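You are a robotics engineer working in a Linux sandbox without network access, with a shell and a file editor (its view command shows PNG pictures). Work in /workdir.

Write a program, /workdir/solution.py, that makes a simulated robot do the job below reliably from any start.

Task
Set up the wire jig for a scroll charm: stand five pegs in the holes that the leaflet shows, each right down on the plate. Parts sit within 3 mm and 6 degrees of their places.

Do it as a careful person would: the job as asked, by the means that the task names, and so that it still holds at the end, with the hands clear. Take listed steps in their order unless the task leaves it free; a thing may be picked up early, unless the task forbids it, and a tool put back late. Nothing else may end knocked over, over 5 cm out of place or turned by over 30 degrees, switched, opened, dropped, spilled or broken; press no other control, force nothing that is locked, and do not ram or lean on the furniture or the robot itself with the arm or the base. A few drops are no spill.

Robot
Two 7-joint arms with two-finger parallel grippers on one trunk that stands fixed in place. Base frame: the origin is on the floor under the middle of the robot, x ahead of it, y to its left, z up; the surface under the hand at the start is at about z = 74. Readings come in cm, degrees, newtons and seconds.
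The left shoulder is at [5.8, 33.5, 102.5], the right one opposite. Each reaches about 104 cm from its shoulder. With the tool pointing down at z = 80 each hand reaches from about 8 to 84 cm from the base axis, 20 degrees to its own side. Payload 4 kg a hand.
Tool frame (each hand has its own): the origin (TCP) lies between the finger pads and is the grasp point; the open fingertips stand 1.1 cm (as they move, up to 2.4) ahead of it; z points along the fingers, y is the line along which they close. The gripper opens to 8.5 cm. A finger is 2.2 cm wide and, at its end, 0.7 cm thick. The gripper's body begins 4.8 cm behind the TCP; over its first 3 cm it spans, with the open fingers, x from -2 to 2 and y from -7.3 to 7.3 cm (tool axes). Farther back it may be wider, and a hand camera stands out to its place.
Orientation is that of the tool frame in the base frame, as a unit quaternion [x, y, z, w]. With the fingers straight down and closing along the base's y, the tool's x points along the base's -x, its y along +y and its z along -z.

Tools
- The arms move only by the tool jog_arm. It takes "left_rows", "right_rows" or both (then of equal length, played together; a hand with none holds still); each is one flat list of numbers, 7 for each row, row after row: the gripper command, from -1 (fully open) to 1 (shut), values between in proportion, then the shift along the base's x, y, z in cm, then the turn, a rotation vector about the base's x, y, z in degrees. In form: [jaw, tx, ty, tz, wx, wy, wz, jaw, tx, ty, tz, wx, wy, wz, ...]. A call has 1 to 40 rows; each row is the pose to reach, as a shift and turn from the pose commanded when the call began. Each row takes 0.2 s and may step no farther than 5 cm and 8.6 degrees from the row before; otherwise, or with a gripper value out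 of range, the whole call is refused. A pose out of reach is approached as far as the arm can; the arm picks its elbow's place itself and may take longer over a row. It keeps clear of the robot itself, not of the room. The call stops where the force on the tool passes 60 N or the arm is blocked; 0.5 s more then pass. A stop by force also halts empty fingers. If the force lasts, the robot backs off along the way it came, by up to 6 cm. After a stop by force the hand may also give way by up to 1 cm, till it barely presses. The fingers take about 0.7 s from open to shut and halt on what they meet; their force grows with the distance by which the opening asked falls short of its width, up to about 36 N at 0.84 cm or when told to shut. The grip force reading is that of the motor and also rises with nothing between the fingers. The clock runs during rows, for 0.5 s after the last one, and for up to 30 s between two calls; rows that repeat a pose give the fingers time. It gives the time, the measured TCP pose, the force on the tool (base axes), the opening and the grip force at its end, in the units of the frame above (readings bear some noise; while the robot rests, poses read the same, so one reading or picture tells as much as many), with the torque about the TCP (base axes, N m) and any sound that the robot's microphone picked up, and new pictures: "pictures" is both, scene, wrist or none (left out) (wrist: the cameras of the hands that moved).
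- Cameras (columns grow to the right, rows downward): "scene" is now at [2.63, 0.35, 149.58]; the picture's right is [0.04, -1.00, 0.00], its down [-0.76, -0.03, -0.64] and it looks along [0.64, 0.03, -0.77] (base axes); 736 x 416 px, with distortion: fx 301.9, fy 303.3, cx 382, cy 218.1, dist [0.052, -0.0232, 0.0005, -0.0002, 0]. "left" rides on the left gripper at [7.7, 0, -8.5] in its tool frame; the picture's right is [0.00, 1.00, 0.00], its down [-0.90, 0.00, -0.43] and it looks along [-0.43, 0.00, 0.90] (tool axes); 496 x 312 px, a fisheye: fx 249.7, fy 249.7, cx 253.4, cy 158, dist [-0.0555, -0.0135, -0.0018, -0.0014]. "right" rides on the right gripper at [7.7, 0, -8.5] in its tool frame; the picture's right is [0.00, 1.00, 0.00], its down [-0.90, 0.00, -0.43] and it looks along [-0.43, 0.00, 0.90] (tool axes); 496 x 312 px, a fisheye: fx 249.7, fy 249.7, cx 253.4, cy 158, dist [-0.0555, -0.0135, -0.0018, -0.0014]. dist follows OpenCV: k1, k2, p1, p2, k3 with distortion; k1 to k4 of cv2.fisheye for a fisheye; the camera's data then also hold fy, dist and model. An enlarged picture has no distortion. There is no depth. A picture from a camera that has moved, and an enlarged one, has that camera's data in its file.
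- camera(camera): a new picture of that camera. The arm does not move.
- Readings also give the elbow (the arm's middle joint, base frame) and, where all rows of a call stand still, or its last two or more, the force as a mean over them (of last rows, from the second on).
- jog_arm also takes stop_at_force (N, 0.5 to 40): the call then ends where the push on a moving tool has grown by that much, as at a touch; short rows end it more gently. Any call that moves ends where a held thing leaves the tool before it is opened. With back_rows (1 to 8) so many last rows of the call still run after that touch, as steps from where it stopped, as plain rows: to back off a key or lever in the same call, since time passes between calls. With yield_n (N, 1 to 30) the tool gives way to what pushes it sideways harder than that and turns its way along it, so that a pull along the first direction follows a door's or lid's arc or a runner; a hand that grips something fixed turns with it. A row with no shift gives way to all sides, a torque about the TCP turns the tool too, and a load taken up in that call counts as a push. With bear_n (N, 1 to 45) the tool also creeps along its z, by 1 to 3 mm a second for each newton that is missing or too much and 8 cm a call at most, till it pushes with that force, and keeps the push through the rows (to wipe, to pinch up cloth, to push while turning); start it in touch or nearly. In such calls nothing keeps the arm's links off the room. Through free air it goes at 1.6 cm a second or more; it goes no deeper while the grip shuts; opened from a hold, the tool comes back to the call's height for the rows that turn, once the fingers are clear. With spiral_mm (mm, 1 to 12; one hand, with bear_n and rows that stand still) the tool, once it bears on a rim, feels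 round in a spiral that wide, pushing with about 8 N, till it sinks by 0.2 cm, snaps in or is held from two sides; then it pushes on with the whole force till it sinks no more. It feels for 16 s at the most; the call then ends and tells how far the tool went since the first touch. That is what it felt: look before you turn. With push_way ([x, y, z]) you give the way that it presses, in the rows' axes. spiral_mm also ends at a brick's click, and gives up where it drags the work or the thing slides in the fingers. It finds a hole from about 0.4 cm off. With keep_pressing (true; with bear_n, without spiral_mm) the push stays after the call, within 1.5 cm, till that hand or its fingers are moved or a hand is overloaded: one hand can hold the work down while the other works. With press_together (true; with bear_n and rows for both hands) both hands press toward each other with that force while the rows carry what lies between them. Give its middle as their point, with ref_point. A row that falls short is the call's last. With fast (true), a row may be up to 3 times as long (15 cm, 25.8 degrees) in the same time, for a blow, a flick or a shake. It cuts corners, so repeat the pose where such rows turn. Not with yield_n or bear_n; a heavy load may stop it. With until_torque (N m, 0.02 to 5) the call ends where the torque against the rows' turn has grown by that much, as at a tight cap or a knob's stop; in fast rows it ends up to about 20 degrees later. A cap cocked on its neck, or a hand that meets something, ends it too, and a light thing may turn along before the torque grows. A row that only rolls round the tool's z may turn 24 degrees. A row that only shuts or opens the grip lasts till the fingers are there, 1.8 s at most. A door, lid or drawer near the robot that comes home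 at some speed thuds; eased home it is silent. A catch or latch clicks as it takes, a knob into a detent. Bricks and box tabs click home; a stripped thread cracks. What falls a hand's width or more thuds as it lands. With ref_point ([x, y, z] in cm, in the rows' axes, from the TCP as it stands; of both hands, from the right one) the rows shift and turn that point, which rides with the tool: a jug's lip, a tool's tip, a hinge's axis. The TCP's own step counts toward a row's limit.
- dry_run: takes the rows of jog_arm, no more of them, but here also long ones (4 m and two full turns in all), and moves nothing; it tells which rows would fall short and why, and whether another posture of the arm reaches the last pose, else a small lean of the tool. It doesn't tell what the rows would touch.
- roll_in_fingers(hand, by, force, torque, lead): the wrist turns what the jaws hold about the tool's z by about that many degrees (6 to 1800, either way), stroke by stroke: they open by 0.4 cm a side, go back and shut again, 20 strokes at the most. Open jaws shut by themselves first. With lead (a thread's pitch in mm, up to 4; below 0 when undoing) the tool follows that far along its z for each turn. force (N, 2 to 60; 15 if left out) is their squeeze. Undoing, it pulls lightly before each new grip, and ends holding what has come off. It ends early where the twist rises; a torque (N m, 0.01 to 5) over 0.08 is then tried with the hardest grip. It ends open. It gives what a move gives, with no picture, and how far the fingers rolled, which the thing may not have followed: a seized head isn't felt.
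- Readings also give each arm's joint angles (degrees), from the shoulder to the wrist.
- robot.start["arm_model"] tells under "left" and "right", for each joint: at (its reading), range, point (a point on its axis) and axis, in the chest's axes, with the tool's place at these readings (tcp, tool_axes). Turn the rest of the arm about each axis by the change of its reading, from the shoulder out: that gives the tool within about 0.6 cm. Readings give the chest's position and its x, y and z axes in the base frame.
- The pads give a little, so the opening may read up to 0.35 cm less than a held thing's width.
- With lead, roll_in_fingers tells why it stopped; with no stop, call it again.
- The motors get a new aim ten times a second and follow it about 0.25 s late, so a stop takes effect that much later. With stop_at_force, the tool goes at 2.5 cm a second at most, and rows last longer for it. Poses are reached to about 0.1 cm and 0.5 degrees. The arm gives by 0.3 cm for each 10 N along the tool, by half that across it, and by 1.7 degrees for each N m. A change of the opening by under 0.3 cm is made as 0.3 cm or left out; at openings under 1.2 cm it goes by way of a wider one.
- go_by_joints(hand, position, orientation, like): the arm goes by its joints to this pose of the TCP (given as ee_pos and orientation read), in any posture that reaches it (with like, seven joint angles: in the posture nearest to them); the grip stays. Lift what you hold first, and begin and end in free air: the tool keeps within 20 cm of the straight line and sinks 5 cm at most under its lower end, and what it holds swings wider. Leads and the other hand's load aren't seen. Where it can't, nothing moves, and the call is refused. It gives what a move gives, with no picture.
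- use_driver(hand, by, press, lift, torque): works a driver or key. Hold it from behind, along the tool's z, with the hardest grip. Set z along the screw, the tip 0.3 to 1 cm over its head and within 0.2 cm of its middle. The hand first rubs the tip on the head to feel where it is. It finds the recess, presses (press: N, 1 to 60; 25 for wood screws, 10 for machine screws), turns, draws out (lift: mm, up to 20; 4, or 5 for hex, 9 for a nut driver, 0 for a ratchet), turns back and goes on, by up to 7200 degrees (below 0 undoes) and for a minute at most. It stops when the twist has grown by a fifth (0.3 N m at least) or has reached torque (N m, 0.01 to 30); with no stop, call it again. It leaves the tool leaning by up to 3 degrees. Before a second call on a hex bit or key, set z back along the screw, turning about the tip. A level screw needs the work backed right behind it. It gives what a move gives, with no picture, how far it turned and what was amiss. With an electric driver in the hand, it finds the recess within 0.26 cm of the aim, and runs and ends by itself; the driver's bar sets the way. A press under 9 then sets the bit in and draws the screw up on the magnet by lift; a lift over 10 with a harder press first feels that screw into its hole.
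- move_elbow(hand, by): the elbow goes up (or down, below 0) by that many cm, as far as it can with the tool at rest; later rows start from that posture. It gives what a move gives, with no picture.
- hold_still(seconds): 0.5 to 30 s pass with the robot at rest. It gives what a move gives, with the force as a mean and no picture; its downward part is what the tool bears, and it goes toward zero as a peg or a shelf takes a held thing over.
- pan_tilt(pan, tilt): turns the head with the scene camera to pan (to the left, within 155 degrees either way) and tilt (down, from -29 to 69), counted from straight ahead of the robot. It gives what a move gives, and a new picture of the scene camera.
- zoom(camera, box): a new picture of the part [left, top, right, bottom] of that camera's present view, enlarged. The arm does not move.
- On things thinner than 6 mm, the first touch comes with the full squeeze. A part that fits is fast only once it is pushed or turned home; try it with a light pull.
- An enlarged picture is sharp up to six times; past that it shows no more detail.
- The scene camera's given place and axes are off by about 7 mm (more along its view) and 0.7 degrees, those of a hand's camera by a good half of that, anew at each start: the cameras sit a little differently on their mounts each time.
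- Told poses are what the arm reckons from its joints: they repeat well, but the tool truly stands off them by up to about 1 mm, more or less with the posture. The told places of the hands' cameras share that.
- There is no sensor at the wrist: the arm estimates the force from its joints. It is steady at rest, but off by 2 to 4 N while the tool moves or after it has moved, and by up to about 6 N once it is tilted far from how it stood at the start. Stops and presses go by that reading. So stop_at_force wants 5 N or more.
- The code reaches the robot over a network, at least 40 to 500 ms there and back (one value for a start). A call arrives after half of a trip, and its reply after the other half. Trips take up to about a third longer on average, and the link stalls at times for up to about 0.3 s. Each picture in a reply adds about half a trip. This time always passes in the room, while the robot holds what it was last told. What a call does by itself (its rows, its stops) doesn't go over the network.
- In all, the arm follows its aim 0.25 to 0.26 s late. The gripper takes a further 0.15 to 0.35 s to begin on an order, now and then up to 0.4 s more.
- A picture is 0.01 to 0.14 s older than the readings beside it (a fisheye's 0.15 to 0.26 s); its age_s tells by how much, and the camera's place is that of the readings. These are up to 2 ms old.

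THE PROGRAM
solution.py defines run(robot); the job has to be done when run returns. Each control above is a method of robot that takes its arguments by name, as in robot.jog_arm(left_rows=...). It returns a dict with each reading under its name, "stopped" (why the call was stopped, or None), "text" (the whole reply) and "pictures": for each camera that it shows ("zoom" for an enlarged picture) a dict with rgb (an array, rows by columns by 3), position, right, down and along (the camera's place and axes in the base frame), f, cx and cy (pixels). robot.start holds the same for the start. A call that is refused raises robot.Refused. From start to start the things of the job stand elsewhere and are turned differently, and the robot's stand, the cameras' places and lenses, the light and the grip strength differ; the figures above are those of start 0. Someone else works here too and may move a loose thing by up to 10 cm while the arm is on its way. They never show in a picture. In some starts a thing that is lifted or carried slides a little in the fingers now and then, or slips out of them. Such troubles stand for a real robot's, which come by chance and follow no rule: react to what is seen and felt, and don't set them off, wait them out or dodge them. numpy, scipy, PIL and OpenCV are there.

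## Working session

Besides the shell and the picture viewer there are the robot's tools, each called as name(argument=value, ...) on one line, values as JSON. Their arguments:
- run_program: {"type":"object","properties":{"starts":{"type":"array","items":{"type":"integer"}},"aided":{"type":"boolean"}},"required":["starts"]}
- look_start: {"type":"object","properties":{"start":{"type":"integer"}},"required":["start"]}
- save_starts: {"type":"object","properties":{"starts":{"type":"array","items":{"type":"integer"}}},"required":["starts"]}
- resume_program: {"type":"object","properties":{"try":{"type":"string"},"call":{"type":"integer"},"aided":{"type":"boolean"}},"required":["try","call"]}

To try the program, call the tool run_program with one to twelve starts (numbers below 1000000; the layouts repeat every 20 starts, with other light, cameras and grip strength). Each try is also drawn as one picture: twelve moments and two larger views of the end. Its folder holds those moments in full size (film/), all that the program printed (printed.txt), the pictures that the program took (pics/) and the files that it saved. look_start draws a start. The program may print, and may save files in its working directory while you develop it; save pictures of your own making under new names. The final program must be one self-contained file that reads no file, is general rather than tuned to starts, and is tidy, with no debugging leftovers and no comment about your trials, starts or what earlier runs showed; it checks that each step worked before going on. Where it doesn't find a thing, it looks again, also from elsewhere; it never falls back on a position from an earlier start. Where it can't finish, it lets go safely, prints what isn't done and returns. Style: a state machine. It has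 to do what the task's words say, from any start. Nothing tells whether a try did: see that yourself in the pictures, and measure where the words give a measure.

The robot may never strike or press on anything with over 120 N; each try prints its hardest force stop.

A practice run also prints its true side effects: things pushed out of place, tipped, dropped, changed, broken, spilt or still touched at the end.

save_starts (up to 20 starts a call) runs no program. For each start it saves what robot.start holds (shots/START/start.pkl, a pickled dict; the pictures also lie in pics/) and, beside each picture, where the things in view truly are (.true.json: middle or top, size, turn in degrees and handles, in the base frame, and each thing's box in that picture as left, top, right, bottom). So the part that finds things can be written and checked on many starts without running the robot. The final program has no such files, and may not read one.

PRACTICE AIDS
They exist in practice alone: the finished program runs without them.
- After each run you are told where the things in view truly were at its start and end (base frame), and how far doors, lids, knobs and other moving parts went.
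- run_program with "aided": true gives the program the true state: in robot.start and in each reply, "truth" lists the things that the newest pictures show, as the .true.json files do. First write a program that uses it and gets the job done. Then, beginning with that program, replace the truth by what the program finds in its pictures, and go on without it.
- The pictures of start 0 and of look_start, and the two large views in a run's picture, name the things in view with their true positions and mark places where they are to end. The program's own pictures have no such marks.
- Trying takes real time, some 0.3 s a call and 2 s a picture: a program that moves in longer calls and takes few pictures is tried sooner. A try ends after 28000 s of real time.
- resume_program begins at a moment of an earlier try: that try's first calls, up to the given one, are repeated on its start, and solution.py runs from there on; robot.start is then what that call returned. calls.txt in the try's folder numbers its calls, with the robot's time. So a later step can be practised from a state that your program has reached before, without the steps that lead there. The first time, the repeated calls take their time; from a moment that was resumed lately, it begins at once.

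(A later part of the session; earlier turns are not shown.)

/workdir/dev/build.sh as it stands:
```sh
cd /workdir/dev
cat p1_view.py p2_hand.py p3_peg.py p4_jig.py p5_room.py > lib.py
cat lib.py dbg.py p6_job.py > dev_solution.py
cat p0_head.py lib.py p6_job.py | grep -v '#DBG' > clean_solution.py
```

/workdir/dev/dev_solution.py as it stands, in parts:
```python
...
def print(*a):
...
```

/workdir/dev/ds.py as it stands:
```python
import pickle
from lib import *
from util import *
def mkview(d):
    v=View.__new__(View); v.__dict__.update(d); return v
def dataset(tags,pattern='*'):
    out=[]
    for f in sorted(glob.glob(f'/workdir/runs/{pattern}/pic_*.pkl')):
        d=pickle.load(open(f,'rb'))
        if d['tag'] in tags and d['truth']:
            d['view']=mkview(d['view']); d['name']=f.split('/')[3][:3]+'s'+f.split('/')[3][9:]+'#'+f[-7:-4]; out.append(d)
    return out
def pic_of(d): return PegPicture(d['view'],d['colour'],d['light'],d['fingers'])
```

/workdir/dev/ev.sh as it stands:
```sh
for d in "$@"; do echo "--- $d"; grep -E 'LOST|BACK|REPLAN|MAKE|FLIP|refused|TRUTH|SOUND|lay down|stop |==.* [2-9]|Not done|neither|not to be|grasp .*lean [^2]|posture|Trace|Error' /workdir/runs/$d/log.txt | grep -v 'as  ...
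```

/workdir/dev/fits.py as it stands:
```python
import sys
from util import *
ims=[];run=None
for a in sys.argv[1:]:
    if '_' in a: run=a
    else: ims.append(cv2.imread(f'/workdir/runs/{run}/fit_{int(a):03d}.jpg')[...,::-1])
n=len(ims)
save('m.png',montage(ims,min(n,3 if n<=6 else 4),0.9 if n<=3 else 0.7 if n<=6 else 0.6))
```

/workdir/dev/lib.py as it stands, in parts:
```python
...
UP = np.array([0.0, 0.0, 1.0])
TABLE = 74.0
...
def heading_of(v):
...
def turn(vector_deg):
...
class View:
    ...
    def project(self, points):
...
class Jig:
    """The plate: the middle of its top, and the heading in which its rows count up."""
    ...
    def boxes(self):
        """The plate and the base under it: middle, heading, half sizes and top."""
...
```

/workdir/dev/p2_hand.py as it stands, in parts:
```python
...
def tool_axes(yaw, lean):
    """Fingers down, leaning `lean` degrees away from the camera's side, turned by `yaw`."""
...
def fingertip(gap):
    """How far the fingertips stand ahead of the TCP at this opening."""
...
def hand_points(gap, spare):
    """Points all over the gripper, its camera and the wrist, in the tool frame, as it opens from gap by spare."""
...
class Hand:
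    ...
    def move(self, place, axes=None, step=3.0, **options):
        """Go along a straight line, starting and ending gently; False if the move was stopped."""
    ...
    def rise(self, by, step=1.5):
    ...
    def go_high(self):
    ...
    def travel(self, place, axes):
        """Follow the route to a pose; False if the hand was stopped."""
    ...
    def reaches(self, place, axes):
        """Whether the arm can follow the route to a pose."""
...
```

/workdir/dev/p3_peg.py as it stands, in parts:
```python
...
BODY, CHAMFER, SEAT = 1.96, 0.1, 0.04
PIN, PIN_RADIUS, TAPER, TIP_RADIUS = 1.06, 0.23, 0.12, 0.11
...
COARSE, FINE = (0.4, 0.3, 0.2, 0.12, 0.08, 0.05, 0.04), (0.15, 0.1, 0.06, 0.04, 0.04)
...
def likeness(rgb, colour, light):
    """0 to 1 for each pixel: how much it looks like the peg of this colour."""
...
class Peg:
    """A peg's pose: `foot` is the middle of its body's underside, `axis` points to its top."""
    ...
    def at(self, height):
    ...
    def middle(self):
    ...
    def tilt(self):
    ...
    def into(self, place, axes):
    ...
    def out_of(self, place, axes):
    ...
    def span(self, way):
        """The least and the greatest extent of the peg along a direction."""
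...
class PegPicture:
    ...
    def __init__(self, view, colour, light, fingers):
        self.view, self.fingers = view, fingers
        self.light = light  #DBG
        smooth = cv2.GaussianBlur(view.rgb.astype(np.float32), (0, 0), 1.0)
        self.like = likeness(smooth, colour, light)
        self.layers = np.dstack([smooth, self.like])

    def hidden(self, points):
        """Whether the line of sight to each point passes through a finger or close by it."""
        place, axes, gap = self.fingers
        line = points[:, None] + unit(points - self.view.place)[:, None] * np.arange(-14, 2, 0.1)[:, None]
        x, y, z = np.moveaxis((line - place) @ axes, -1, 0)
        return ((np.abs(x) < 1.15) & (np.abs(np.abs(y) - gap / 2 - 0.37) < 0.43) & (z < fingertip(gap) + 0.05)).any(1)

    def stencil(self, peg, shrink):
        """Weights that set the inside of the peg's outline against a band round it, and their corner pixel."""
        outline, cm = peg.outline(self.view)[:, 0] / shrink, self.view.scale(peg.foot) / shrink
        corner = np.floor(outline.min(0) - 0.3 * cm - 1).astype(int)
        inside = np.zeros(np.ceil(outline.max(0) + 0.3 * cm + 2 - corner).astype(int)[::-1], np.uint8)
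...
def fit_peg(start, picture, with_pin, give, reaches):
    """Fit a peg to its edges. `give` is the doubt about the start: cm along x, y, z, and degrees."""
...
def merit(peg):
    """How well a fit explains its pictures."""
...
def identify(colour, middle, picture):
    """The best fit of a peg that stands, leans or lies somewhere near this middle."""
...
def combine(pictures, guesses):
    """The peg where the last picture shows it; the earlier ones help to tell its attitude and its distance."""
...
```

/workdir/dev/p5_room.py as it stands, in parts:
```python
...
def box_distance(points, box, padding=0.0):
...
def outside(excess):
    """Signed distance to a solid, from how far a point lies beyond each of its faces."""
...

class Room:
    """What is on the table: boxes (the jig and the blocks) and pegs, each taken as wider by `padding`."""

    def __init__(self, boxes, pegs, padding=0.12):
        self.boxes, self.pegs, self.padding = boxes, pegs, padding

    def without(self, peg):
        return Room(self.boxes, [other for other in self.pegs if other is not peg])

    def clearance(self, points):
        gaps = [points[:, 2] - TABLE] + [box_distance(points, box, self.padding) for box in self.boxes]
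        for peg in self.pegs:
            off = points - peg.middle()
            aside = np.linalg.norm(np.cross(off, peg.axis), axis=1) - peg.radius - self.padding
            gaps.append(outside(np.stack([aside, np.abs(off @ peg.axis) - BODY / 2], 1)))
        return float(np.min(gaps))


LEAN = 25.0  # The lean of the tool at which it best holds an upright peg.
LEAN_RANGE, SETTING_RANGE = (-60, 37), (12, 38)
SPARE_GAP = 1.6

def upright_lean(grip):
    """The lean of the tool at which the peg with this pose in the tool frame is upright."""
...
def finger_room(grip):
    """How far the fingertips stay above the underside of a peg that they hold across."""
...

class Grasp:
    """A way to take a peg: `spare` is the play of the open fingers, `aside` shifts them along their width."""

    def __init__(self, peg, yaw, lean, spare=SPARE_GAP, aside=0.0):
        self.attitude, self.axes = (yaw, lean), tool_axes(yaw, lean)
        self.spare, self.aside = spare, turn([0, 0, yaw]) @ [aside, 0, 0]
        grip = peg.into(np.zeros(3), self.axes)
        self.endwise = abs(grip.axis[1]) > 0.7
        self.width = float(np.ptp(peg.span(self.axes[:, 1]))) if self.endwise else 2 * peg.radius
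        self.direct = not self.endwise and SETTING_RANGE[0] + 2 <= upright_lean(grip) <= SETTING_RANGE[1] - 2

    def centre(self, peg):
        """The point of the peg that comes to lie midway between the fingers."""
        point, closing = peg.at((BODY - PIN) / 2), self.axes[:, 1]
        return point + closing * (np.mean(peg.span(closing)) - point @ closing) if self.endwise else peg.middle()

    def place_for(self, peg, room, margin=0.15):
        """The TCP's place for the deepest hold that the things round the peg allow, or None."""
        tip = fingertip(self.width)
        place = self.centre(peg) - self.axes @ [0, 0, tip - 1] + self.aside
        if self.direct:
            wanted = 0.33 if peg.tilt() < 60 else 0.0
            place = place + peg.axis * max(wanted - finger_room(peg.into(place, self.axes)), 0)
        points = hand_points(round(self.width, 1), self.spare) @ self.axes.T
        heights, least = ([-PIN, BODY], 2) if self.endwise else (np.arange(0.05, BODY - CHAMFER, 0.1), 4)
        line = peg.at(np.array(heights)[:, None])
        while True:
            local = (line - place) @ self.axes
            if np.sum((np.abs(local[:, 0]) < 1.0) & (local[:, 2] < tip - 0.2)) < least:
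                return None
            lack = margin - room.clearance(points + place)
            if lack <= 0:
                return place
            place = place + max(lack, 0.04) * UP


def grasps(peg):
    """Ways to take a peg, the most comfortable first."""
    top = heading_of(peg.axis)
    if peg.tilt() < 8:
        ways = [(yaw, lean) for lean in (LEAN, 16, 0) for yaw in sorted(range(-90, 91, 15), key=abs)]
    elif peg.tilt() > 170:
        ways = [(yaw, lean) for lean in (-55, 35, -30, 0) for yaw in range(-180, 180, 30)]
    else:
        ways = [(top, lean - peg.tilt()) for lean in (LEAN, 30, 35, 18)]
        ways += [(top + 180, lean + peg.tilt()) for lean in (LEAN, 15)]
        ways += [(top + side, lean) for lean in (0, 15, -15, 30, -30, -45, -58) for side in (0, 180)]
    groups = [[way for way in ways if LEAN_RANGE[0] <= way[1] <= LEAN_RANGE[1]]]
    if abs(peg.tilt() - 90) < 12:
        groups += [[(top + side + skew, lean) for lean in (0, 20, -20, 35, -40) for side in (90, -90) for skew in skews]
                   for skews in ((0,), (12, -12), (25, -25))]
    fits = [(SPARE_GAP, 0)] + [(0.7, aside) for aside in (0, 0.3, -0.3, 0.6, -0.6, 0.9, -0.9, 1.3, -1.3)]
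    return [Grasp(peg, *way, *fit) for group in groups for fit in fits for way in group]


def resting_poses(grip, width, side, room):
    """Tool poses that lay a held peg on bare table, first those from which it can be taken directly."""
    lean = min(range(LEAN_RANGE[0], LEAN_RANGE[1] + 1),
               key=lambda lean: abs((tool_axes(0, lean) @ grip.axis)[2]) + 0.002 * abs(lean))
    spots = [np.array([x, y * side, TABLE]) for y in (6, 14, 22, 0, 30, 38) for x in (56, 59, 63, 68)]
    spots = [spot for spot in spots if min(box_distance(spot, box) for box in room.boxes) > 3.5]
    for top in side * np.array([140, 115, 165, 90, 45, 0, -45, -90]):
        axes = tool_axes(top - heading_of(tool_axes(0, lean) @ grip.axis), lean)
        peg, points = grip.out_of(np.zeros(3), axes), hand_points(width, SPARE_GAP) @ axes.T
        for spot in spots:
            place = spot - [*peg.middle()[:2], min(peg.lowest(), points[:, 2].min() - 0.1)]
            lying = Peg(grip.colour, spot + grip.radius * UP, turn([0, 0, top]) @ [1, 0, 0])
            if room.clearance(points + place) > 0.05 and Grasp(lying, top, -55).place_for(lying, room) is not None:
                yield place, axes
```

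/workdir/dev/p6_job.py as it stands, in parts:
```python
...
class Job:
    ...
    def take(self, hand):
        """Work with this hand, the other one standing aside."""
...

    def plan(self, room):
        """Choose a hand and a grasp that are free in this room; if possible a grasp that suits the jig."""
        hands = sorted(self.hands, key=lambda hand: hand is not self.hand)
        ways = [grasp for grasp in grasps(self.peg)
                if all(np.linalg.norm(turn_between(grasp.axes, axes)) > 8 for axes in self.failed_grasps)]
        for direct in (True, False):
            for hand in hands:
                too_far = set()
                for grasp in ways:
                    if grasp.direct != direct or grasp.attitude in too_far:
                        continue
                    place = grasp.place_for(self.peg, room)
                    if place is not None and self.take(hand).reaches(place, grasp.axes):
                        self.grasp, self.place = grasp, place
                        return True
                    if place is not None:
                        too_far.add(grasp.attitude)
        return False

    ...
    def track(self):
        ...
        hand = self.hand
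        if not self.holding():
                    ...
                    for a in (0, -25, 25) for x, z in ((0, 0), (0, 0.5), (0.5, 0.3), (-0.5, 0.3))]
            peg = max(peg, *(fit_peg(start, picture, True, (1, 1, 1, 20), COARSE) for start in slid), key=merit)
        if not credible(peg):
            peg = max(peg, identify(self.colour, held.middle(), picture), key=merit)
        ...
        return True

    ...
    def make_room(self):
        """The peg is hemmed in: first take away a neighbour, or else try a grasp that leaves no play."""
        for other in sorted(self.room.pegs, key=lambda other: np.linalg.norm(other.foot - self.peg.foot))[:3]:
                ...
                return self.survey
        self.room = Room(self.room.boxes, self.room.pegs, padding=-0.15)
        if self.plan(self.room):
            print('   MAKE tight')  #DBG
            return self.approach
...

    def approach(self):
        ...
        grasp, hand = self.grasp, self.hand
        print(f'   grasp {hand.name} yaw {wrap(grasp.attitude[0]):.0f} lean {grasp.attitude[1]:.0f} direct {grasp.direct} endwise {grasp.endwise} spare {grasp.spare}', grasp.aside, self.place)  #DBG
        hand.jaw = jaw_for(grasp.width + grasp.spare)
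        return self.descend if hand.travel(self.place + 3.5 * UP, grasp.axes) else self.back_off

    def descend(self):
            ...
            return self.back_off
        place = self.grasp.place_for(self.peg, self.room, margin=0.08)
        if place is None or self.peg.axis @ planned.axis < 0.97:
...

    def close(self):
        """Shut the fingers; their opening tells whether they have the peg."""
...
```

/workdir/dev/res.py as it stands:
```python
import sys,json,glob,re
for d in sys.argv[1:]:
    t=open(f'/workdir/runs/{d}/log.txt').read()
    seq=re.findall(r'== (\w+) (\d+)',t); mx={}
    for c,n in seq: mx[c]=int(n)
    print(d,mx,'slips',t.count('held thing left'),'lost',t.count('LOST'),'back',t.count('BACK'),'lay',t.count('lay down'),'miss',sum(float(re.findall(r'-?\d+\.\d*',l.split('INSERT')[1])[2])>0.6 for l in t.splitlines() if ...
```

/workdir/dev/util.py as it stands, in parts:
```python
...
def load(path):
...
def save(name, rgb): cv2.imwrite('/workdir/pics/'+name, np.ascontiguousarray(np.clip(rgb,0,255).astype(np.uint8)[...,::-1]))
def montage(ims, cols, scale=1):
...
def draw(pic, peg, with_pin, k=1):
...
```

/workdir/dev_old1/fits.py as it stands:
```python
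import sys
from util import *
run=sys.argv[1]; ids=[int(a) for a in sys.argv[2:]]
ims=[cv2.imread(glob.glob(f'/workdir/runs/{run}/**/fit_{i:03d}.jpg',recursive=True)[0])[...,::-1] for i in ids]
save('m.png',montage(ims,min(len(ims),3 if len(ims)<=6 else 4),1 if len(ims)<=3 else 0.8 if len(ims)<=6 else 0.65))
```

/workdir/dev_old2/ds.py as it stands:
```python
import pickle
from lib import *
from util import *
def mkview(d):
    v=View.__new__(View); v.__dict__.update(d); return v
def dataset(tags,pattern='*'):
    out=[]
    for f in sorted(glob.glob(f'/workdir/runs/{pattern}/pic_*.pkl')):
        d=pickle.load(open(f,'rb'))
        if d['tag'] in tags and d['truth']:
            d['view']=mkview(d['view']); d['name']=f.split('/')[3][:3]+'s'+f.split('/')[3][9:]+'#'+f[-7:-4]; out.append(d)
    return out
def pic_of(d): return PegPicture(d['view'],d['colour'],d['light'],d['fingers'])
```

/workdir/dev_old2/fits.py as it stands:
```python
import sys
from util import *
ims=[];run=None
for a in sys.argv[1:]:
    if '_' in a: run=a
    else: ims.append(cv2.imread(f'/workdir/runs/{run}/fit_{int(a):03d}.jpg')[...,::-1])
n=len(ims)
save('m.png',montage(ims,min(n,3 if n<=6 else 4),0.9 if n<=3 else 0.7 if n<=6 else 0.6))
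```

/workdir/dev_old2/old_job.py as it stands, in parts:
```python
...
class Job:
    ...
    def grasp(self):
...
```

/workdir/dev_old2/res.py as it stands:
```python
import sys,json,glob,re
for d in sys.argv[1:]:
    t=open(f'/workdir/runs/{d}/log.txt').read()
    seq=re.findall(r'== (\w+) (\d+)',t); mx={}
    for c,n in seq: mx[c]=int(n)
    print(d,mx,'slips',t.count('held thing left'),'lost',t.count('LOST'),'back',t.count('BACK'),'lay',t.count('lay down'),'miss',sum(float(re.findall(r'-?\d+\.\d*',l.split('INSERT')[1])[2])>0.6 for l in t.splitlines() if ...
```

```bash
cd /workdir/dev; python3 res.py 019_start{7,8,9,10}; awk '/== black 2/,/== yellow 1/' /workdir/runs/019_start7/log.txt | grep -E 'seen|BACK|grasp|==|lay|LOST|stop|REPL|MAKE|held|set|closed|FLIP' | sed 's/  */ /g; s/stopped in row//' | cut -c1-150 | head -44; echo; awk '/== black 2/,/== yellow 1/' /workdir/runs/019_start8/log.txt | grep -v ' dry ' | sed 's/  */ /g' | cut -c1-150 | head -8
```

```text
019_start7 {'blue': 3, 'red': 3, 'black': 10, 'yellow': 3, 'green': 3} slips 3 lost 8 back 6 lay 4 miss 1 | [589|1165] Not done. Pegs that do not stand in the jig: black
019_start8 {'blue': 5, 'red': 2, 'black': 10, 'yellow': 4, 'green': 3} slips 3 lost 8 back 0 lay 3 miss 0 | [511|831] Not done. Pegs that do not stand in the jig: black
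019_start9 {'blue': 3, 'red': 2, 'black': 3, 'yellow': 2, 'green': 3} slips 0 lost 5 back 0 lay 3 miss 1 | [420|674] All five pegs stand in their holes.
019_start10 {'blue': 2, 'red': 3, 'black': 2, 'yellow': 2, 'green': 2} slips 0 lost 5 back 0 lay 1 miss 1 | [345|532] All five pegs stand in their holes.
[208|381] == black 2
[213|390] #35 seen black [66.91 17.64 74.73] tilt 90 hd -99 s 0.45 f 0.76 p -0.03 | err [-0.05 -0.11 0.04] tilt 90
[216|395] #36 seen black [66.9 17.68 74.84] tilt 90 hd -99 s 0.47 f 0.76 p 0.12 | err [-0.07 -0.07 0.14] tilt 90
[217|395] grasp left yaw -99 lean 0 direct False endwise False spare 0.7 [-0.19 -1.29 0. ] [66.56 15.42 76.53]
[224|415] #37 seen black [66.92 17.65 74.78] tilt 89 hd -99 s 0.38 f 0.80 p 0.49 | err [-0.05 -0.1 0.09] tilt 90
[227|422] closed 1.28 1.29
[230|426] #38 held black [66.92 17.59 81.46] tilt 91 hd -99 s 0.64 f 0.84 p 0.40 | hand [2.25 0.01 1.73] lean 91.4 gap 1.28 | err [-0.04 -0.15 0.15] t
[231|426] lay down [55.05 6.8 76.5 ] 140.0837541874069 1.0
[238|446] == black 3
[247|464] #39 seen black [56.84 5.25 74.71] tilt 89 hd 140 s 0.48 f 0.89 p 0.16 | err [-0.01 -0.06 0.01] tilt 90
[249|468] #40 seen black [56.84 5.13 74.78] tilt 92 hd 139 s 0.42 f 0.84 p 0.21 | err [ 0. -0.17 0.07] tilt 90
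[250|468] grasp left yaw 139 lean -57 direct True endwise False spare 1.6 [0. 0. 0.] [54.89 6.85 76.37]
[255|482] #41 seen black [56.87 5.35 74.68] tilt 91 hd 139 s 0.46 f 0.84 p 0.25 | err [ 0.03 0.04 -0.03] tilt 90
[258|489] closed 1.28 1.29
[261|493] #42 held black [56.89 5.39 81.63] tilt 91 hd 140 s 0.62 f 0.68 p 0.60 | hand [-0.01 -0.04 3.02] lean 33.7 gap 1.28 | err [-0.05 0.07 0.13] t
[262|493] set yaw 0 lean 34 room -0.08 clear 0.35
[264|501] stop left [57. 17.88 83.76] 0.0  14 (left hand): the held thing left the tool; the commanded pose is now the measured one
[264|501] LOST [57.03 17.87 80.74]
[264|501] == black 4
[269|508] #43 seen black [60.9 30.79 75.99] tilt 179 hd 145 s 0.64 f 0.81 p 0.39 | err [-0. -0.1 0.04] tilt 180
[272|512] #44 seen black [60.99 30.81 75.81] tilt 178 hd 169 s 0.54 f 0.67 p 0.08 | err [ 0.08 -0.09 -0.14] tilt 180
[273|512] grasp left yaw -180 lean -55 direct False endwise False spare 1.6 [0. 0. 0.] [59.83 30.82 76.42]
[279|530] #45 seen black [60.98 30.87 75.8 ] tilt 175 hd -6 s 0.80 f 0.72 p 0.04 | err [ 0.12 -0.03 -0.15] tilt 180
[282|536] closed 1.28 1.29
[285|540] #46 held black [60.95 30.79 82.41] tilt 164 hd -9 s 0.62 f 0.65 p 0.19 | hand [-0.17 0.02 1.26] lean 140.5 gap 1.28 | err [ 0.17 0.07 -0.33]
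[287|540] lay down [57.36 12.75 76.66] 137.4435214235237 37.0
[291|550] == black 5
[300|571] #47 seen black [58.36 12.34 75.72] tilt 176 hd -156 s 0.56 f 0.85 p 0.35 | err [ 0.23 0.03 -0.23] tilt 180
[303|575] #48 seen black [58.13 12.22 75.9 ] tilt 178 hd -163 s 0.59 f 0.68 p 0.31 | err [ 0.01 -0.08 -0.05] tilt 180
[304|575] grasp left yaw -180 lean -55 direct False endwise False spare 1.6 [0. 0. 0.] [56.96 12.21 76.42]
[310|592] #49 seen black [55.99 9.11 76. ] tilt 180 hd 180 s 0.00 f 0.00 p 0.00 | err [-2.11 -3.19 0.05] tilt 180
[310|592] BACK OFF
[311|594] == black 6
[320|614] #50 seen black [58.03 12.2 76.05] tilt 179 hd 160 s 0.60 f 0.69 p 0.31 | err [-0.07 -0.1 0.1 ] tilt 180
[322|618] #51 seen black [58.14 12.23 75.94] tilt 178 hd -154 s 0.53 f 0.84 p 0.45 | err [ 0.03 -0.07 -0.01] tilt 180
[323|618] grasp left yaw -150 lean -55 direct False endwise False spare 1.6 [0. 0. 0.] [57.13 11.65 76.42]
[329|635] #52 seen black [56.72 7.75 76.08] tilt 178 hd -153 s 0.00 f 0.00 p 0.00 | err [-1.4 -4.56 0.13] tilt 180
[329|635] BACK OFF
[330|638] == black 7
[338|658] #53 seen black [58.12 12.21 75.96] tilt 179 hd 141 s 0.69 f 0.84 p 0.40 | err [ 0.01 -0.08 0.01] tilt 180
[341|662] #54 seen black [58.12 12.21 75.97] tilt 179 hd 150 s 0.61 f 0.78 p 0.55 | err [ 0.01 -0.09 0.02] tilt 180
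[342|662] grasp left yaw -120 lean -55 direct False endwise False spare 1.6 [0. 0. 0.] [57.54 11.23 76.42]
[349|681] #55 seen black [59.14 7.53 76.11] tilt 179 hd 153 s 0.00 f 0.00 p 0.00 | err [ 1.03 -4.77 0.16] tilt 180
[349|681] BACK OFF

[246|368] == black 2
[248|372] blocks [[71.2, -25.0, 4, 5.2, 18.2], [66.4, 28.1, 60, 18.2, 5.3]] spots [[64.4, 19.0]]
[251|376] #39 seen black [65.46 20.51 74.78] tilt 90 hd -104 s 0.48 f 0.78 p 0.03 | err [ 0.05 -0.12 0.08] tilt 90
[254|379] #40 seen black [65.32 20.57 74.86] tilt 91 hd -104 s 0.48 f 0.78 p -0.03 | err [-0.09 -0.07 0.16] tilt 90
[254|379] No way to take the black peg is free.
[254|379] == black 4
[256|388] blocks [[71.2, -25.0, 4, 5.2, 18.2], [66.4, 28.1, 60, 18.2, 5.3]] spots [[64.4, 19.0]]
[259|392] #41 seen black [65.31 20.56 74.9 ] tilt 87 hd -106 s 0.33 f 0.49 p -0.15 | err [-0.12 -0.07 0.22] tilt 90
```

```bash
cd /workdir/dev; python3 fits.py 019_start7 45 46 49 52 019_start8 39 40
```

```text
(no output)
```

View /workdir/pics/m.png

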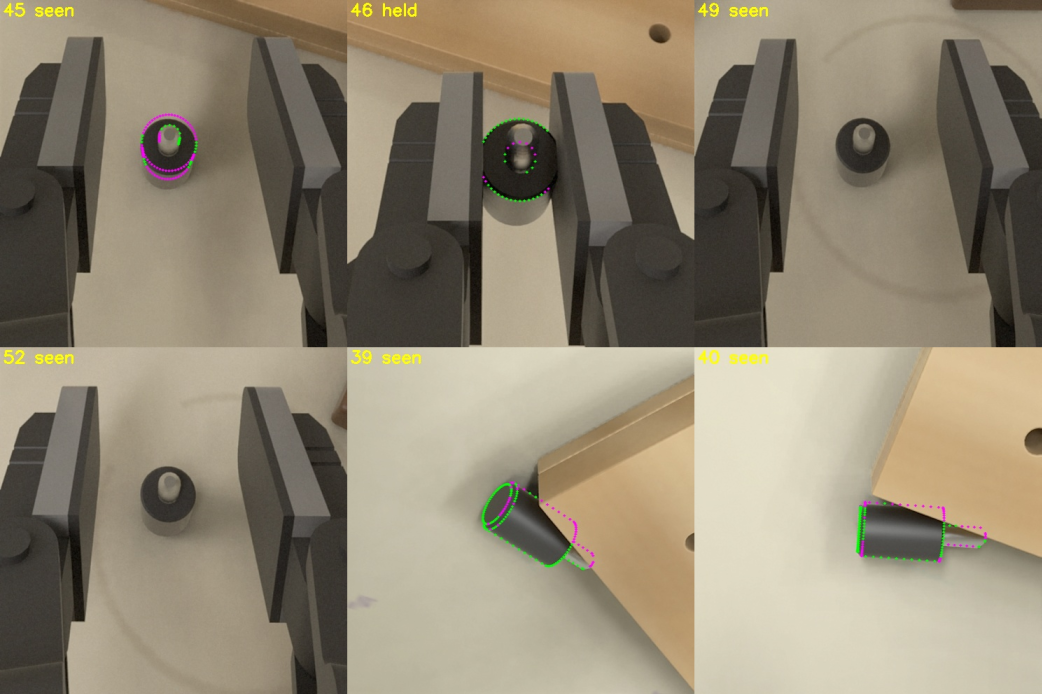

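```bash
cd /workdir/dev; sed -n '/#45 seen/,/== black 5/p' /workdir/runs/019_start7/log.txt | sed 's/  */ /g' | cut -c1-200; python3 - <<'E'
import pickle
for n in (46,47):
    d=pickle.load(open(f'/workdir/runs/019_start7/pic_0{n}.pkl','rb')); print(d['truth'])
E
grep -n 'def hidden' -B10 -A8 p3_peg.py | head -5; sed -n '/^@lru_cache/,/^def zoom_on/p' p2_hand.py
```

```text
[279|530] #45 seen black [60.98 30.87 75.8 ] tilt 175 hd -6 s 0.80 f 0.72 p 0.04 | err [ 0.12 -0.03 -0.15] tilt 180
[282|536] closed 1.28 1.29
[285|540] multi-start: score 0.47 moved [-0.17 -0.01 -0.2 ]
[285|540] #46 held black [60.95 30.79 82.41] tilt 164 hd -9 s 0.62 f 0.65 p 0.19 | hand [-0.17 0.02 1.26] lean 140.5 gap 1.28 | err [ 0.17 0.07 -0.33] tilt 180
[286|540] dry left yaw 137 lean 37 [57.36 4.75 76.66] row 2, 3 (row 2: joint 6 at its end (1 is at the shoulder); short by 2.0 cm and 8.0 degrees; no clear posture reaches the last pose from here; it 
[287|540] lay down [57.36 12.75 76.66] 137.4435214235237 37.0
[291|550] == black 5
{'name': 'black jig peg', 'centre': [60.9, 30.7, 82.3], 'size': [1.3, 1.3, 3.0], 'yaw': -118.0, 'tilt': 180, 'foot_top_z': [80.8, 83.8]}
{'name': 'black jig peg', 'centre': [58.1, 12.3, 75.5], 'size': [1.3, 1.3, 3.0], 'yaw': -158.0, 'tilt': 180, 'foot_top_z': [74.0, 77.0]}
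141-class PegPicture:
142-    """A view made ready for finding the edges of the peg of one colour."""
143-
144-    def __init__(self, view, colour, light, fingers):
145-        self.view, self.fingers = view, fingers
@lru_cache
def hand_points(gap, spare):
    """Points all over the gripper, its camera and the wrist, in the tool frame, as it opens from gap by spare."""
    inner, outer, tip = gap / 2, (gap + spare) / 2, fingertip(gap)
    parts = [((-1.1, inner, tip - 3.7), (1.1, outer + 0.7, tip), 0.6),
             ((-0.8, outer + 1.0, tip - 4.0), (0.8, outer + 1.3, tip - 0.6), 0.8),
             ((-1.5, inner, tip - 5.4), (1.5, outer + 3.0, tip - 3.9), 1.5),
             ((-2.0, 0.0, -8.0), (2.0, outer + 4.4, -4.8), 1.7),
             ((-5.5, 0.0, -12.0), (9.0, 1.6, -7.9), 1.7),
             ((-3.8, 0.0, -16.0), (3.8, 3.2, -10.0), 2.0)]
    half = np.concatenate([np.reshape(np.meshgrid(*[np.linspace(a, b, int(np.ceil((b - a) / step)) + 1)
                                                    for a, b in zip(low, high)]), (3, -1)).T
                           for low, high, step in parts])
    return np.concatenate([half, half * [1, -1, 1]])


def zoom_on(robot, camera, view, point, half_wide, half_high):
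```

```bash
cd /workdir/dev; python3 - <<'E'
s=open('p3_peg.py').read()
s=s.replace('''        self.like = likeness(smooth, colour, light)
        self.layers = np.dstack([smooth, self.like])
''','''        self.like = likeness(smooth, colour, light)
        if colour == "black":
            self.blank_fingers()
        self.layers = np.dstack([smooth, self.like])

    def blank_fingers(self):
        """The fingers are dark too: take them out of the likeness."""
        place, axes, gap = self.fingers
        for side in (-1, 1):
            corners = np.array([[x, side * (gap / 2 + y), fingertip(gap) - back] for x in (-1.1, 1.1)
                                for y, back in ((0.05, 0), (0.7, 0), (1.4, 0.6), (3, 4), (0.05, 5))])
            outline = cv2.convexHull(np.float32(self.view.project(place + corners @ axes.T)))
            cv2.fillConvexPoly(self.like, np.clip(outline, -1e4, 1e4).astype(np.int32), 0)
''')
open('p3_peg.py','w').write(s)

s=open('p5_room.py').read()
old=s[s.index('class Room:'):s.index('LEAN = 25.0')]
s=s.replace(old,'''class Room:
    """What is on the table: boxes (the jig and the blocks) and pegs."""

    def __init__(self, boxes, pegs):
        self.boxes, self.pegs = boxes, pegs

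    def without(self, peg):
        return Room(self.boxes, [other for other in self.pegs if other is not peg])

    def clearance(self, points, overlap=0.0):
        """The least distance of the points from anything, with things taken as narrower by `overlap`."""
        padding = 0.12 - overlap
        gaps = [points[:, 2] - TABLE] + [box_distance(points, box, padding) for box in self.boxes]
        for peg in self.pegs:
            off = points - peg.middle()
            aside = np.linalg.norm(np.cross(off, peg.axis), axis=1) - peg.radius - padding
            gaps.append(outside(np.stack([aside, np.abs(off @ peg.axis) - BODY / 2], 1)))
        return float(np.min(gaps))


''')
old=s[s.index('class Grasp:'):s.index('def grasps(')]
s=s.replace(old,'''class Grasp:
    """A way to take a peg: `spare` is the play of the open fingers, `aside` shifts them along their width."""

    def __init__(self, peg, yaw, lean, spare=SPARE_GAP, aside=0.0):
        self.attitude, self.axes = (yaw, lean), tool_axes(yaw, lean)
        self.spare, self.aside, self.sideways = spare, aside, turn([0, 0, yaw])[:, 0]
        grip = peg.into(np.zeros(3), self.axes)
        self.endwise = abs(grip.axis[1]) > 0.7
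        self.width = float(np.ptp(peg.span(self.axes[:, 1]))) if self.endwise else 2 * peg.radius
        self.direct = not self.endwise and SETTING_RANGE[0] + 2 <= upright_lean(grip) <= SETTING_RANGE[1] - 2

    def centre(self, peg):
        """The point of the peg that comes to lie midway between the fingers."""
        point, closing = peg.at((BODY - PIN) / 2), self.axes[:, 1]
        return point + closing * (np.mean(peg.span(closing)) - point @ closing) if self.endwise else peg.middle()

    def path(self, peg, room, overlap=0.0, margin=0.15):
        """Where the TCP comes down and where it then slides to, for the deepest hold that there is room for.

        The slide may end up to `overlap` inside a neighbour, which the fingers then touch. None without room."""
        tip = fingertip(self.width)
        place = self.centre(peg) - self.axes @ [0, 0, tip - 1] + self.aside * self.sideways
        if self.direct:
            wanted = 0.33 if peg.tilt() < 60 else 0.0
            place = place + peg.axis * max(wanted - finger_room(peg.into(place, self.axes)), 0)
        points = hand_points(round(self.width, 1), self.spare) @ self.axes.T
        heights, least = ([-PIN, BODY], 2) if self.endwise else (np.arange(0.05, BODY - CHAMFER, 0.1), 4)
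        line = peg.at(np.array(heights)[:, None])
        while True:
            local = (line - place) @ self.axes
            if np.sum((np.abs(local[:, 0]) < 1.0) & (local[:, 2] < tip - 0.2)) < least:
                return None
            lack = margin - room.clearance(points + place, overlap)
            if lack <= 0:
                break
            place = place + max(lack, 0.04) * UP
        for entry in (place + shift * self.sideways for shift in (0, 0.5, -0.5, 1, -1, 1.5, -1.5)):
            if room.clearance(points + entry) > margin - 0.01:
                return entry, place
        return None


''')
old=s[s.index('def resting_poses('):]
s=s.replace(old,'''def resting_poses(grip, width, side, room):
    """Tool poses that lay a held peg gently on bare table, first those from which it can be taken directly."""
    points = hand_points(round(width, 1), SPARE_GAP)

    def lowest(axes):
        return min(grip.out_of(np.zeros(3), axes).lowest(), (points @ axes[2]).min() - 0.1)

    def roughness(lean):
        """How far the peg falls when let go, and whether it is too steep to come to lie on its side."""
        axes = tool_axes(0, lean)
        steep = abs(np.arcsin(grip.axis @ axes[2])) - 0.5 * np.arctan2(BODY / 2, grip.radius)
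        return grip.middle() @ axes[2] - lowest(axes) + 10 * max(steep, 0) + 0.002 * abs(lean)

    lean = min(range(LEAN_RANGE[0], LEAN_RANGE[1] + 1), key=roughness)
    spots = [np.array([x, y * side, TABLE]) for y in (6, 14, 22, 0, 30, 38) for x in (56, 59, 63, 68)]
    spots = [spot for spot in spots if min(box_distance(spot, box) for box in room.boxes) > 3.5]
    for top in side * np.array([140, 115, 165, 90, 45, 0, -45, -90]):
        axes = tool_axes(top - heading_of(tool_axes(0, lean) @ grip.axis), lean)
        for spot in spots:
            place = spot - [*(axes @ grip.middle())[:2], lowest(axes)]
            lying = Peg(grip.colour, spot + grip.radius * UP, turn([0, 0, top]) @ [1, 0, 0])
            if room.clearance(points @ axes.T + place) > 0.05 and Grasp(lying, top, -55).path(lying, room):
                yield place, axes
''')
open('p5_room.py','w').write(s)

s=open('p6_job.py').read()
s=s.replace('''    def plan(self, room):
        """Choose a hand and a grasp that are free in this room; if possible a grasp that suits the jig."""''','''    def plan(self, room, overlap=0.0):
        """Choose a hand and a grasp that has room; if possible one from which the peg can go into the jig."""''')
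s=s.replace('''                    place = grasp.place_for(self.peg, room)
                    if place is not None and self.take(hand).reaches(place, grasp.axes):
                        self.grasp, self.place = grasp, place
                        return True
                    if place is not None:
                        too_far.add(grasp.attitude)
''','''                    path = grasp.path(self.peg, room, overlap)
                    if not path:
                        continue
                    if self.take(hand).reaches(path[0], grasp.axes):
                        self.grasp, self.entry, self.overlap = grasp, path[0], overlap
                        return True
                    too_far.add(grasp.attitude)
''')
s=s.replace("first take away a neighbour, or else try a grasp that leaves no play.","first take away a neighbour, or else slide the fingers in from the side.")
s=s.replace('''        self.room = Room(self.room.boxes, self.room.pegs, padding=-0.15)
        if self.plan(self.room):
''','''        if self.plan(self.room, 0.6) or self.plan(self.room, 1.0):
''')
s=s.replace("grasp.aside, self.place)  #DBG","grasp.aside, self.entry, self.overlap)  #DBG").replace("hand.travel(self.place + 3.5 * UP","hand.travel(self.entry + 3.5 * UP")
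old=s[s.index("        place = self.grasp.place_for(self.peg, self.room, margin=0.08)"):s.index("    def close(self)")]
s=s.replace(old,'''        path = self.grasp.path(self.peg, self.room, self.overlap, margin=0.08)
        if not path or self.peg.axis @ planned.axis < 0.97:
            print('   REPLAN')  #DBG
            hand.go_high()
            return self.choose_grasp if len(self.pictures) < 5 else self.back_off
        entry, place = path
        hand.move(entry + 2.5 * UP, self.grasp.axes)
        if not hand.move(entry, self.grasp.axes, step=0.5, stop_at_force=8):
            if hand.place[2] > entry[2] + 0.4:
                return self.back_off
            hand.rise(0.15)
        if np.linalg.norm(place - entry) > 0.1:
            hand.move(hand.place + place - entry, step=0.2, stop_at_force=6)
        return self.close

''')
s=s.replace('''            peg = max(peg, *(fit_peg(start, picture, True, (1, 1, 1, 20), COARSE) for start in slid), key=merit)
''','''            other = max((fit_peg(start, picture, True, (1, 1, 1, 20), COARSE) for start in slid), key=merit)
            peg = other if merit(other) > merit(peg) + 0.03 else peg
''')
open('p6_job.py','w').write(s)
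E
bash build.sh; cat > t18.py <<'E'
from ds import *
import time
np.set_printoptions(precision=2,suppress=True)
D={d['name']:d for d in dataset(('seen','held'),'019_start7')}
ims=[]
for a,b,c in ((47,48,49),(50,51,52),(43,44,45)):
    ds=[D[f'019s7#0{n}'] for n in (a,b,c)]; pics=[pic_of(d) for d in ds]; t=np.array(ds[-1]['truth']['centre'])
    g=[identify('black',t,p) for p in pics]; p=combine(pics,g)
    print([ (round(q.tilt()),round(merit(q),2)) for q in g], p.tilt(), p.at(0.45)-t, p.score,p.fill)
    ims+= [draw(pics[-1],p,True)]
ims.append((pics[-1].like*255).astype(np.uint8))
d=D['019s7#046']; pic=pic_of(d); ims.append((pic.like*255).astype(np.uint8))
d=D['019s7#042']; pic=pic_of(d); ims.append((pic.like*255).astype(np.uint8))
save('m.png',montage(ims,3,0.6))
jig=Jig([70,0,76.4],0)
for blk,peg in (((np.array([66.4,28.1]),60,np.array([9.1,2.65]),75.8),Peg('black',[65.4,20.55,74.7],[np.cos(np.radians(-104)),np.sin(np.radians(-104)),0])),
                ((np.array([66.6,21.7]),56,np.array([9.1,2.65]),75.8),Peg('black',[65.17,12.79,74.7],[np.cos(np.radians(71)),np.sin(np.radians(71)),0]))):
    room=Room([blk]+jig.boxes(),[])
    for ov in (0,0.6,1.0):
        t0=time.time(); G=[(g,g.path(peg,room,ov)) for g in grasps(peg)]; ok=[(g,p) for g,p in G if p]
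        print(ov,len(G),len(ok),round(time.time()-t0,1),[(np.round(g.attitude).tolist(),g.aside,g.endwise,round(float(np.linalg.norm(p[0]-p[1])),1)) for g,p in ok[:3]])
E
python3 t18.py
```

```text
[(179, np.float64(0.59)), (179, np.float64(0.48)), (179, np.float64(0.56))] 178.56252854571915 [-0.04  0.   -0.03] 0.6244211433132685 0.6945405602455139
[(179, np.float64(0.49)), (179, np.float64(0.6)), (167, np.float64(0.61))] 176.5380907763202 [ 0.06  0.01 -0.06] 0.7673019213109946 0.7152544856071472
[(179, np.float64(0.61)), (179, np.float64(0.5)), (168, np.float64(0.58))] 176.5661766977243 [ 0.12 -0.01 -0.06] 0.8320440252526827 0.7167869210243225
0 660 0 0.3 []
0.6 660 4 0.3 [([-26.0, 0.0], 0.6, np.True_, 1.0), ([-206.0, 0.0], -0.6, np.True_, 1.0), ([-39.0, 0.0], 0.3, np.True_, 1.0)]
1.0 660 18 0.4 [([-104.0, 0.0], 1.3, np.False_, 1.0), ([-104.0, 15.0], 1.3, np.False_, 1.5), ([76.0, 0.0], -1.3, np.False_, 1.0)]
0 660 2 0.3 [([-31.0, 0.0], 0.6, np.True_, 0.0), ([149.0, 0.0], -0.6, np.True_, 0.0)]
0.6 660 10 0.3 [([149.0, 0.0], 0, np.True_, 0.5), ([-31.0, 0.0], 0, np.True_, 0.5), ([-31.0, 20.0], 0.3, np.True_, 0.5)]
1.0 660 16 0.4 [([-19.0, 20.0], 0.3, np.True_, 1.0), ([-19.0, 35.0], 0.3, np.True_, 1.0), ([161.0, -20.0], -0.3, np.True_, 1.0)]
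```

View /workdir/pics/m.png

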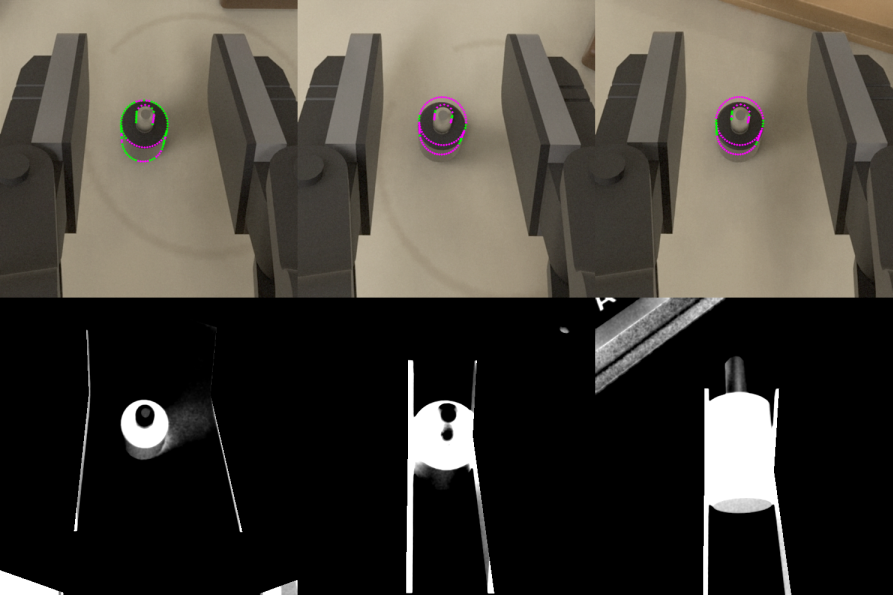

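```bash
cd /workdir/dev; cat dev_solution.py drop.py > ../solution.py; python3 -c "import ast;ast.parse(open('/workdir/solution.py').read())"
```

```text
(no output)
```

run_program(starts=[8,7,11,12], aided=true)

```text
start 8: the program ran to its end; ended at 1210 s after 769 calls; force stops 0; side effects: jig peg yellow on the floor; picture: runs/020_start8/film.png
truly, at the start (base frame, cm): red jig peg middle [71.3, -30.9, 76.3], turned -87.0 degrees; blue jig peg middle [66.2, 28.2, 76.3], turned -120.0 degrees; green jig peg middle [70.5, -18.9, 76.3], turned -87.0 degrees; yellow jig peg middle [69.2, 33.4, 76.3], turned -120.0 degrees; black jig peg middle [63.2, 23.0, 76.3], turned -120.0 degrees; peg block middle [66.2, 28.2, 74.9], turned -120.0 degrees; purple jig peg middle [70.9, -24.9, 76.3], turned -87.0 degrees; peg block middle [70.9, -24.9, 74.9], turned -87.0 degrees
truly, at the end (base frame, cm): red jig peg middle [67.8, 2.2, 76.9], turned 115.0 degrees; blue jig peg middle [70.0, -2.2, 76.9], turned -129.0 degrees; green jig peg middle [72.2, 2.2, 76.9], turned -29.0 degrees; yellow jig peg middle [43.8, 29.2, 0.8], turned 86.0 degrees; black jig peg middle [74.4, -2.2, 76.9], turned -61.0 degrees; peg block middle [66.2, 28.2, 74.9], turned -121.0 degrees; purple jig peg middle [70.9, -24.8, 76.3], turned -88.0 degrees; peg block middle [70.9, -24.8, 74.9], turned -87.0 degrees
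The yellow peg is not to be seen.
The yellow peg is not to be seen.
The yellow peg is not to be seen.
Not done. Pegs that do not stand in the jig: yellow

start 7: the program ran to its end; ended at 950 s after 480 calls; force stops 0; side effects: none; picture: runs/020_start7/film.png
truly, at the start (base frame, cm): red jig peg middle [64.5, -28.9, 76.3], turned -53.0 degrees; blue jig peg middle [66.5, 26.3, 76.3], turned -109.0 degrees; green jig peg middle [57.3, -19.3, 76.3], turned -53.0 degrees; yellow jig peg middle [68.5, 32.0, 76.3], turned -109.0 degrees; black jig peg middle [64.6, 20.6, 76.3], turned -109.0 degrees; purple jig peg middle [60.9, -24.1, 76.3], turned -53.0 degrees; peg block middle [60.9, -24.1, 74.9], turned -53.0 degrees; peg block middle [66.5, 26.3, 74.9], turned -109.0 degrees
truly, at the end (base frame, cm): red jig peg middle [67.8, 2.2, 76.9], turned -170.0 degrees; blue jig peg middle [70.0, -2.2, 76.9], turned 44.0 degrees; green jig peg middle [72.2, 2.2, 76.9], turned -116.0 degrees; yellow jig peg middle [65.6, -4.4, 76.9], turned -11.0 degrees; black jig peg middle [74.4, -2.2, 76.9], turned -152.0 degrees; purple jig peg middle [60.9, -24.1, 76.3], turned -53.0 degrees; peg block middle [60.9, -24.1, 74.9], turned -53.0 degrees; peg block middle [66.5, 26.3, 74.9], turned -109.0 degrees
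All five pegs stand in their holes.

start 11: the program ran to its end; ended at 622 s after 370 calls; force stops 0; side effects: none; picture: runs/020_start11/film.png
truly, at the start (base frame, cm): red jig peg middle [63.5, -27.9, 76.3], turned -102.0 degrees; blue jig peg middle [70.1, 20.8, 76.3], turned -92.0 degrees; green jig peg middle [65.9, -16.1, 76.3], turned -102.0 degrees; yellow jig peg middle [70.2, 26.8, 76.3], turned -92.0 degrees; black jig peg middle [69.9, 14.8, 76.3], turned -92.0 degrees; purple jig peg middle [64.7, -22.0, 76.3], turned -102.0 degrees; peg block middle [64.7, -22.0, 74.9], turned -102.0 degrees; peg block middle [70.1, 20.8, 74.9], turned -92.0 degrees
truly, at the end (base frame, cm): red jig peg middle [67.8, 2.2, 76.9], turned 168.0 degrees; blue jig peg middle [70.0, -2.2, 76.9], turned 55.0 degrees; green jig peg middle [72.2, 2.2, 76.9], turned -12.0 degrees; yellow jig peg middle [65.6, -4.4, 76.9], turned 15.0 degrees; black jig peg middle [74.4, -2.2, 76.9], turned -24.0 degrees; purple jig peg middle [64.7, -22.0, 76.3], turned -102.0 degrees; peg block middle [64.7, -22.0, 74.9], turned -102.0 degrees; peg block middle [70.1, 21.0, 74.9], turned -92.0 degrees
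All five pegs stand in their holes.

start 12: the program ran to its end; ended at 725 s after 453 calls; force stops 0; side effects: none; picture: runs/020_start12/film.png
truly, at the start (base frame, cm): red jig peg middle [62.9, -27.8, 76.3], turned -120.0 degrees; blue jig peg middle [68.1, 26.9, 76.3], turned -68.0 degrees; green jig peg middle [69.0, -17.5, 76.3], turned -120.0 degrees; yellow jig peg middle [65.8, 32.4, 76.3], turned -68.0 degrees; black jig peg middle [70.4, 21.3, 76.3], turned -68.0 degrees; purple jig peg middle [66.0, -22.6, 76.3], turned -120.0 degrees; peg block middle [68.1, 26.9, 74.9], turned -68.0 degrees; peg block middle [66.0, -22.6, 74.9], turned -120.0 degrees
truly, at the end (base frame, cm): red jig peg middle [67.8, 2.1, 76.9], turned 135.0 degrees; blue jig peg middle [70.0, -2.2, 76.9], turned 25.0 degrees; green jig peg middle [72.2, 2.1, 76.9], turned 101.0 degrees; yellow jig peg middle [65.6, -4.4, 76.9], turned -26.0 degrees; black jig peg middle [74.4, -2.2, 76.9], turned -173.0 degrees; purple jig peg middle [65.9, -22.9, 76.3], turned -122.0 degrees; peg block middle [68.1, 27.0, 74.9], turned -68.0 degrees; peg block middle [65.9, -23.0, 74.9], turned -120.0 degrees
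All five pegs stand in their holes.
```

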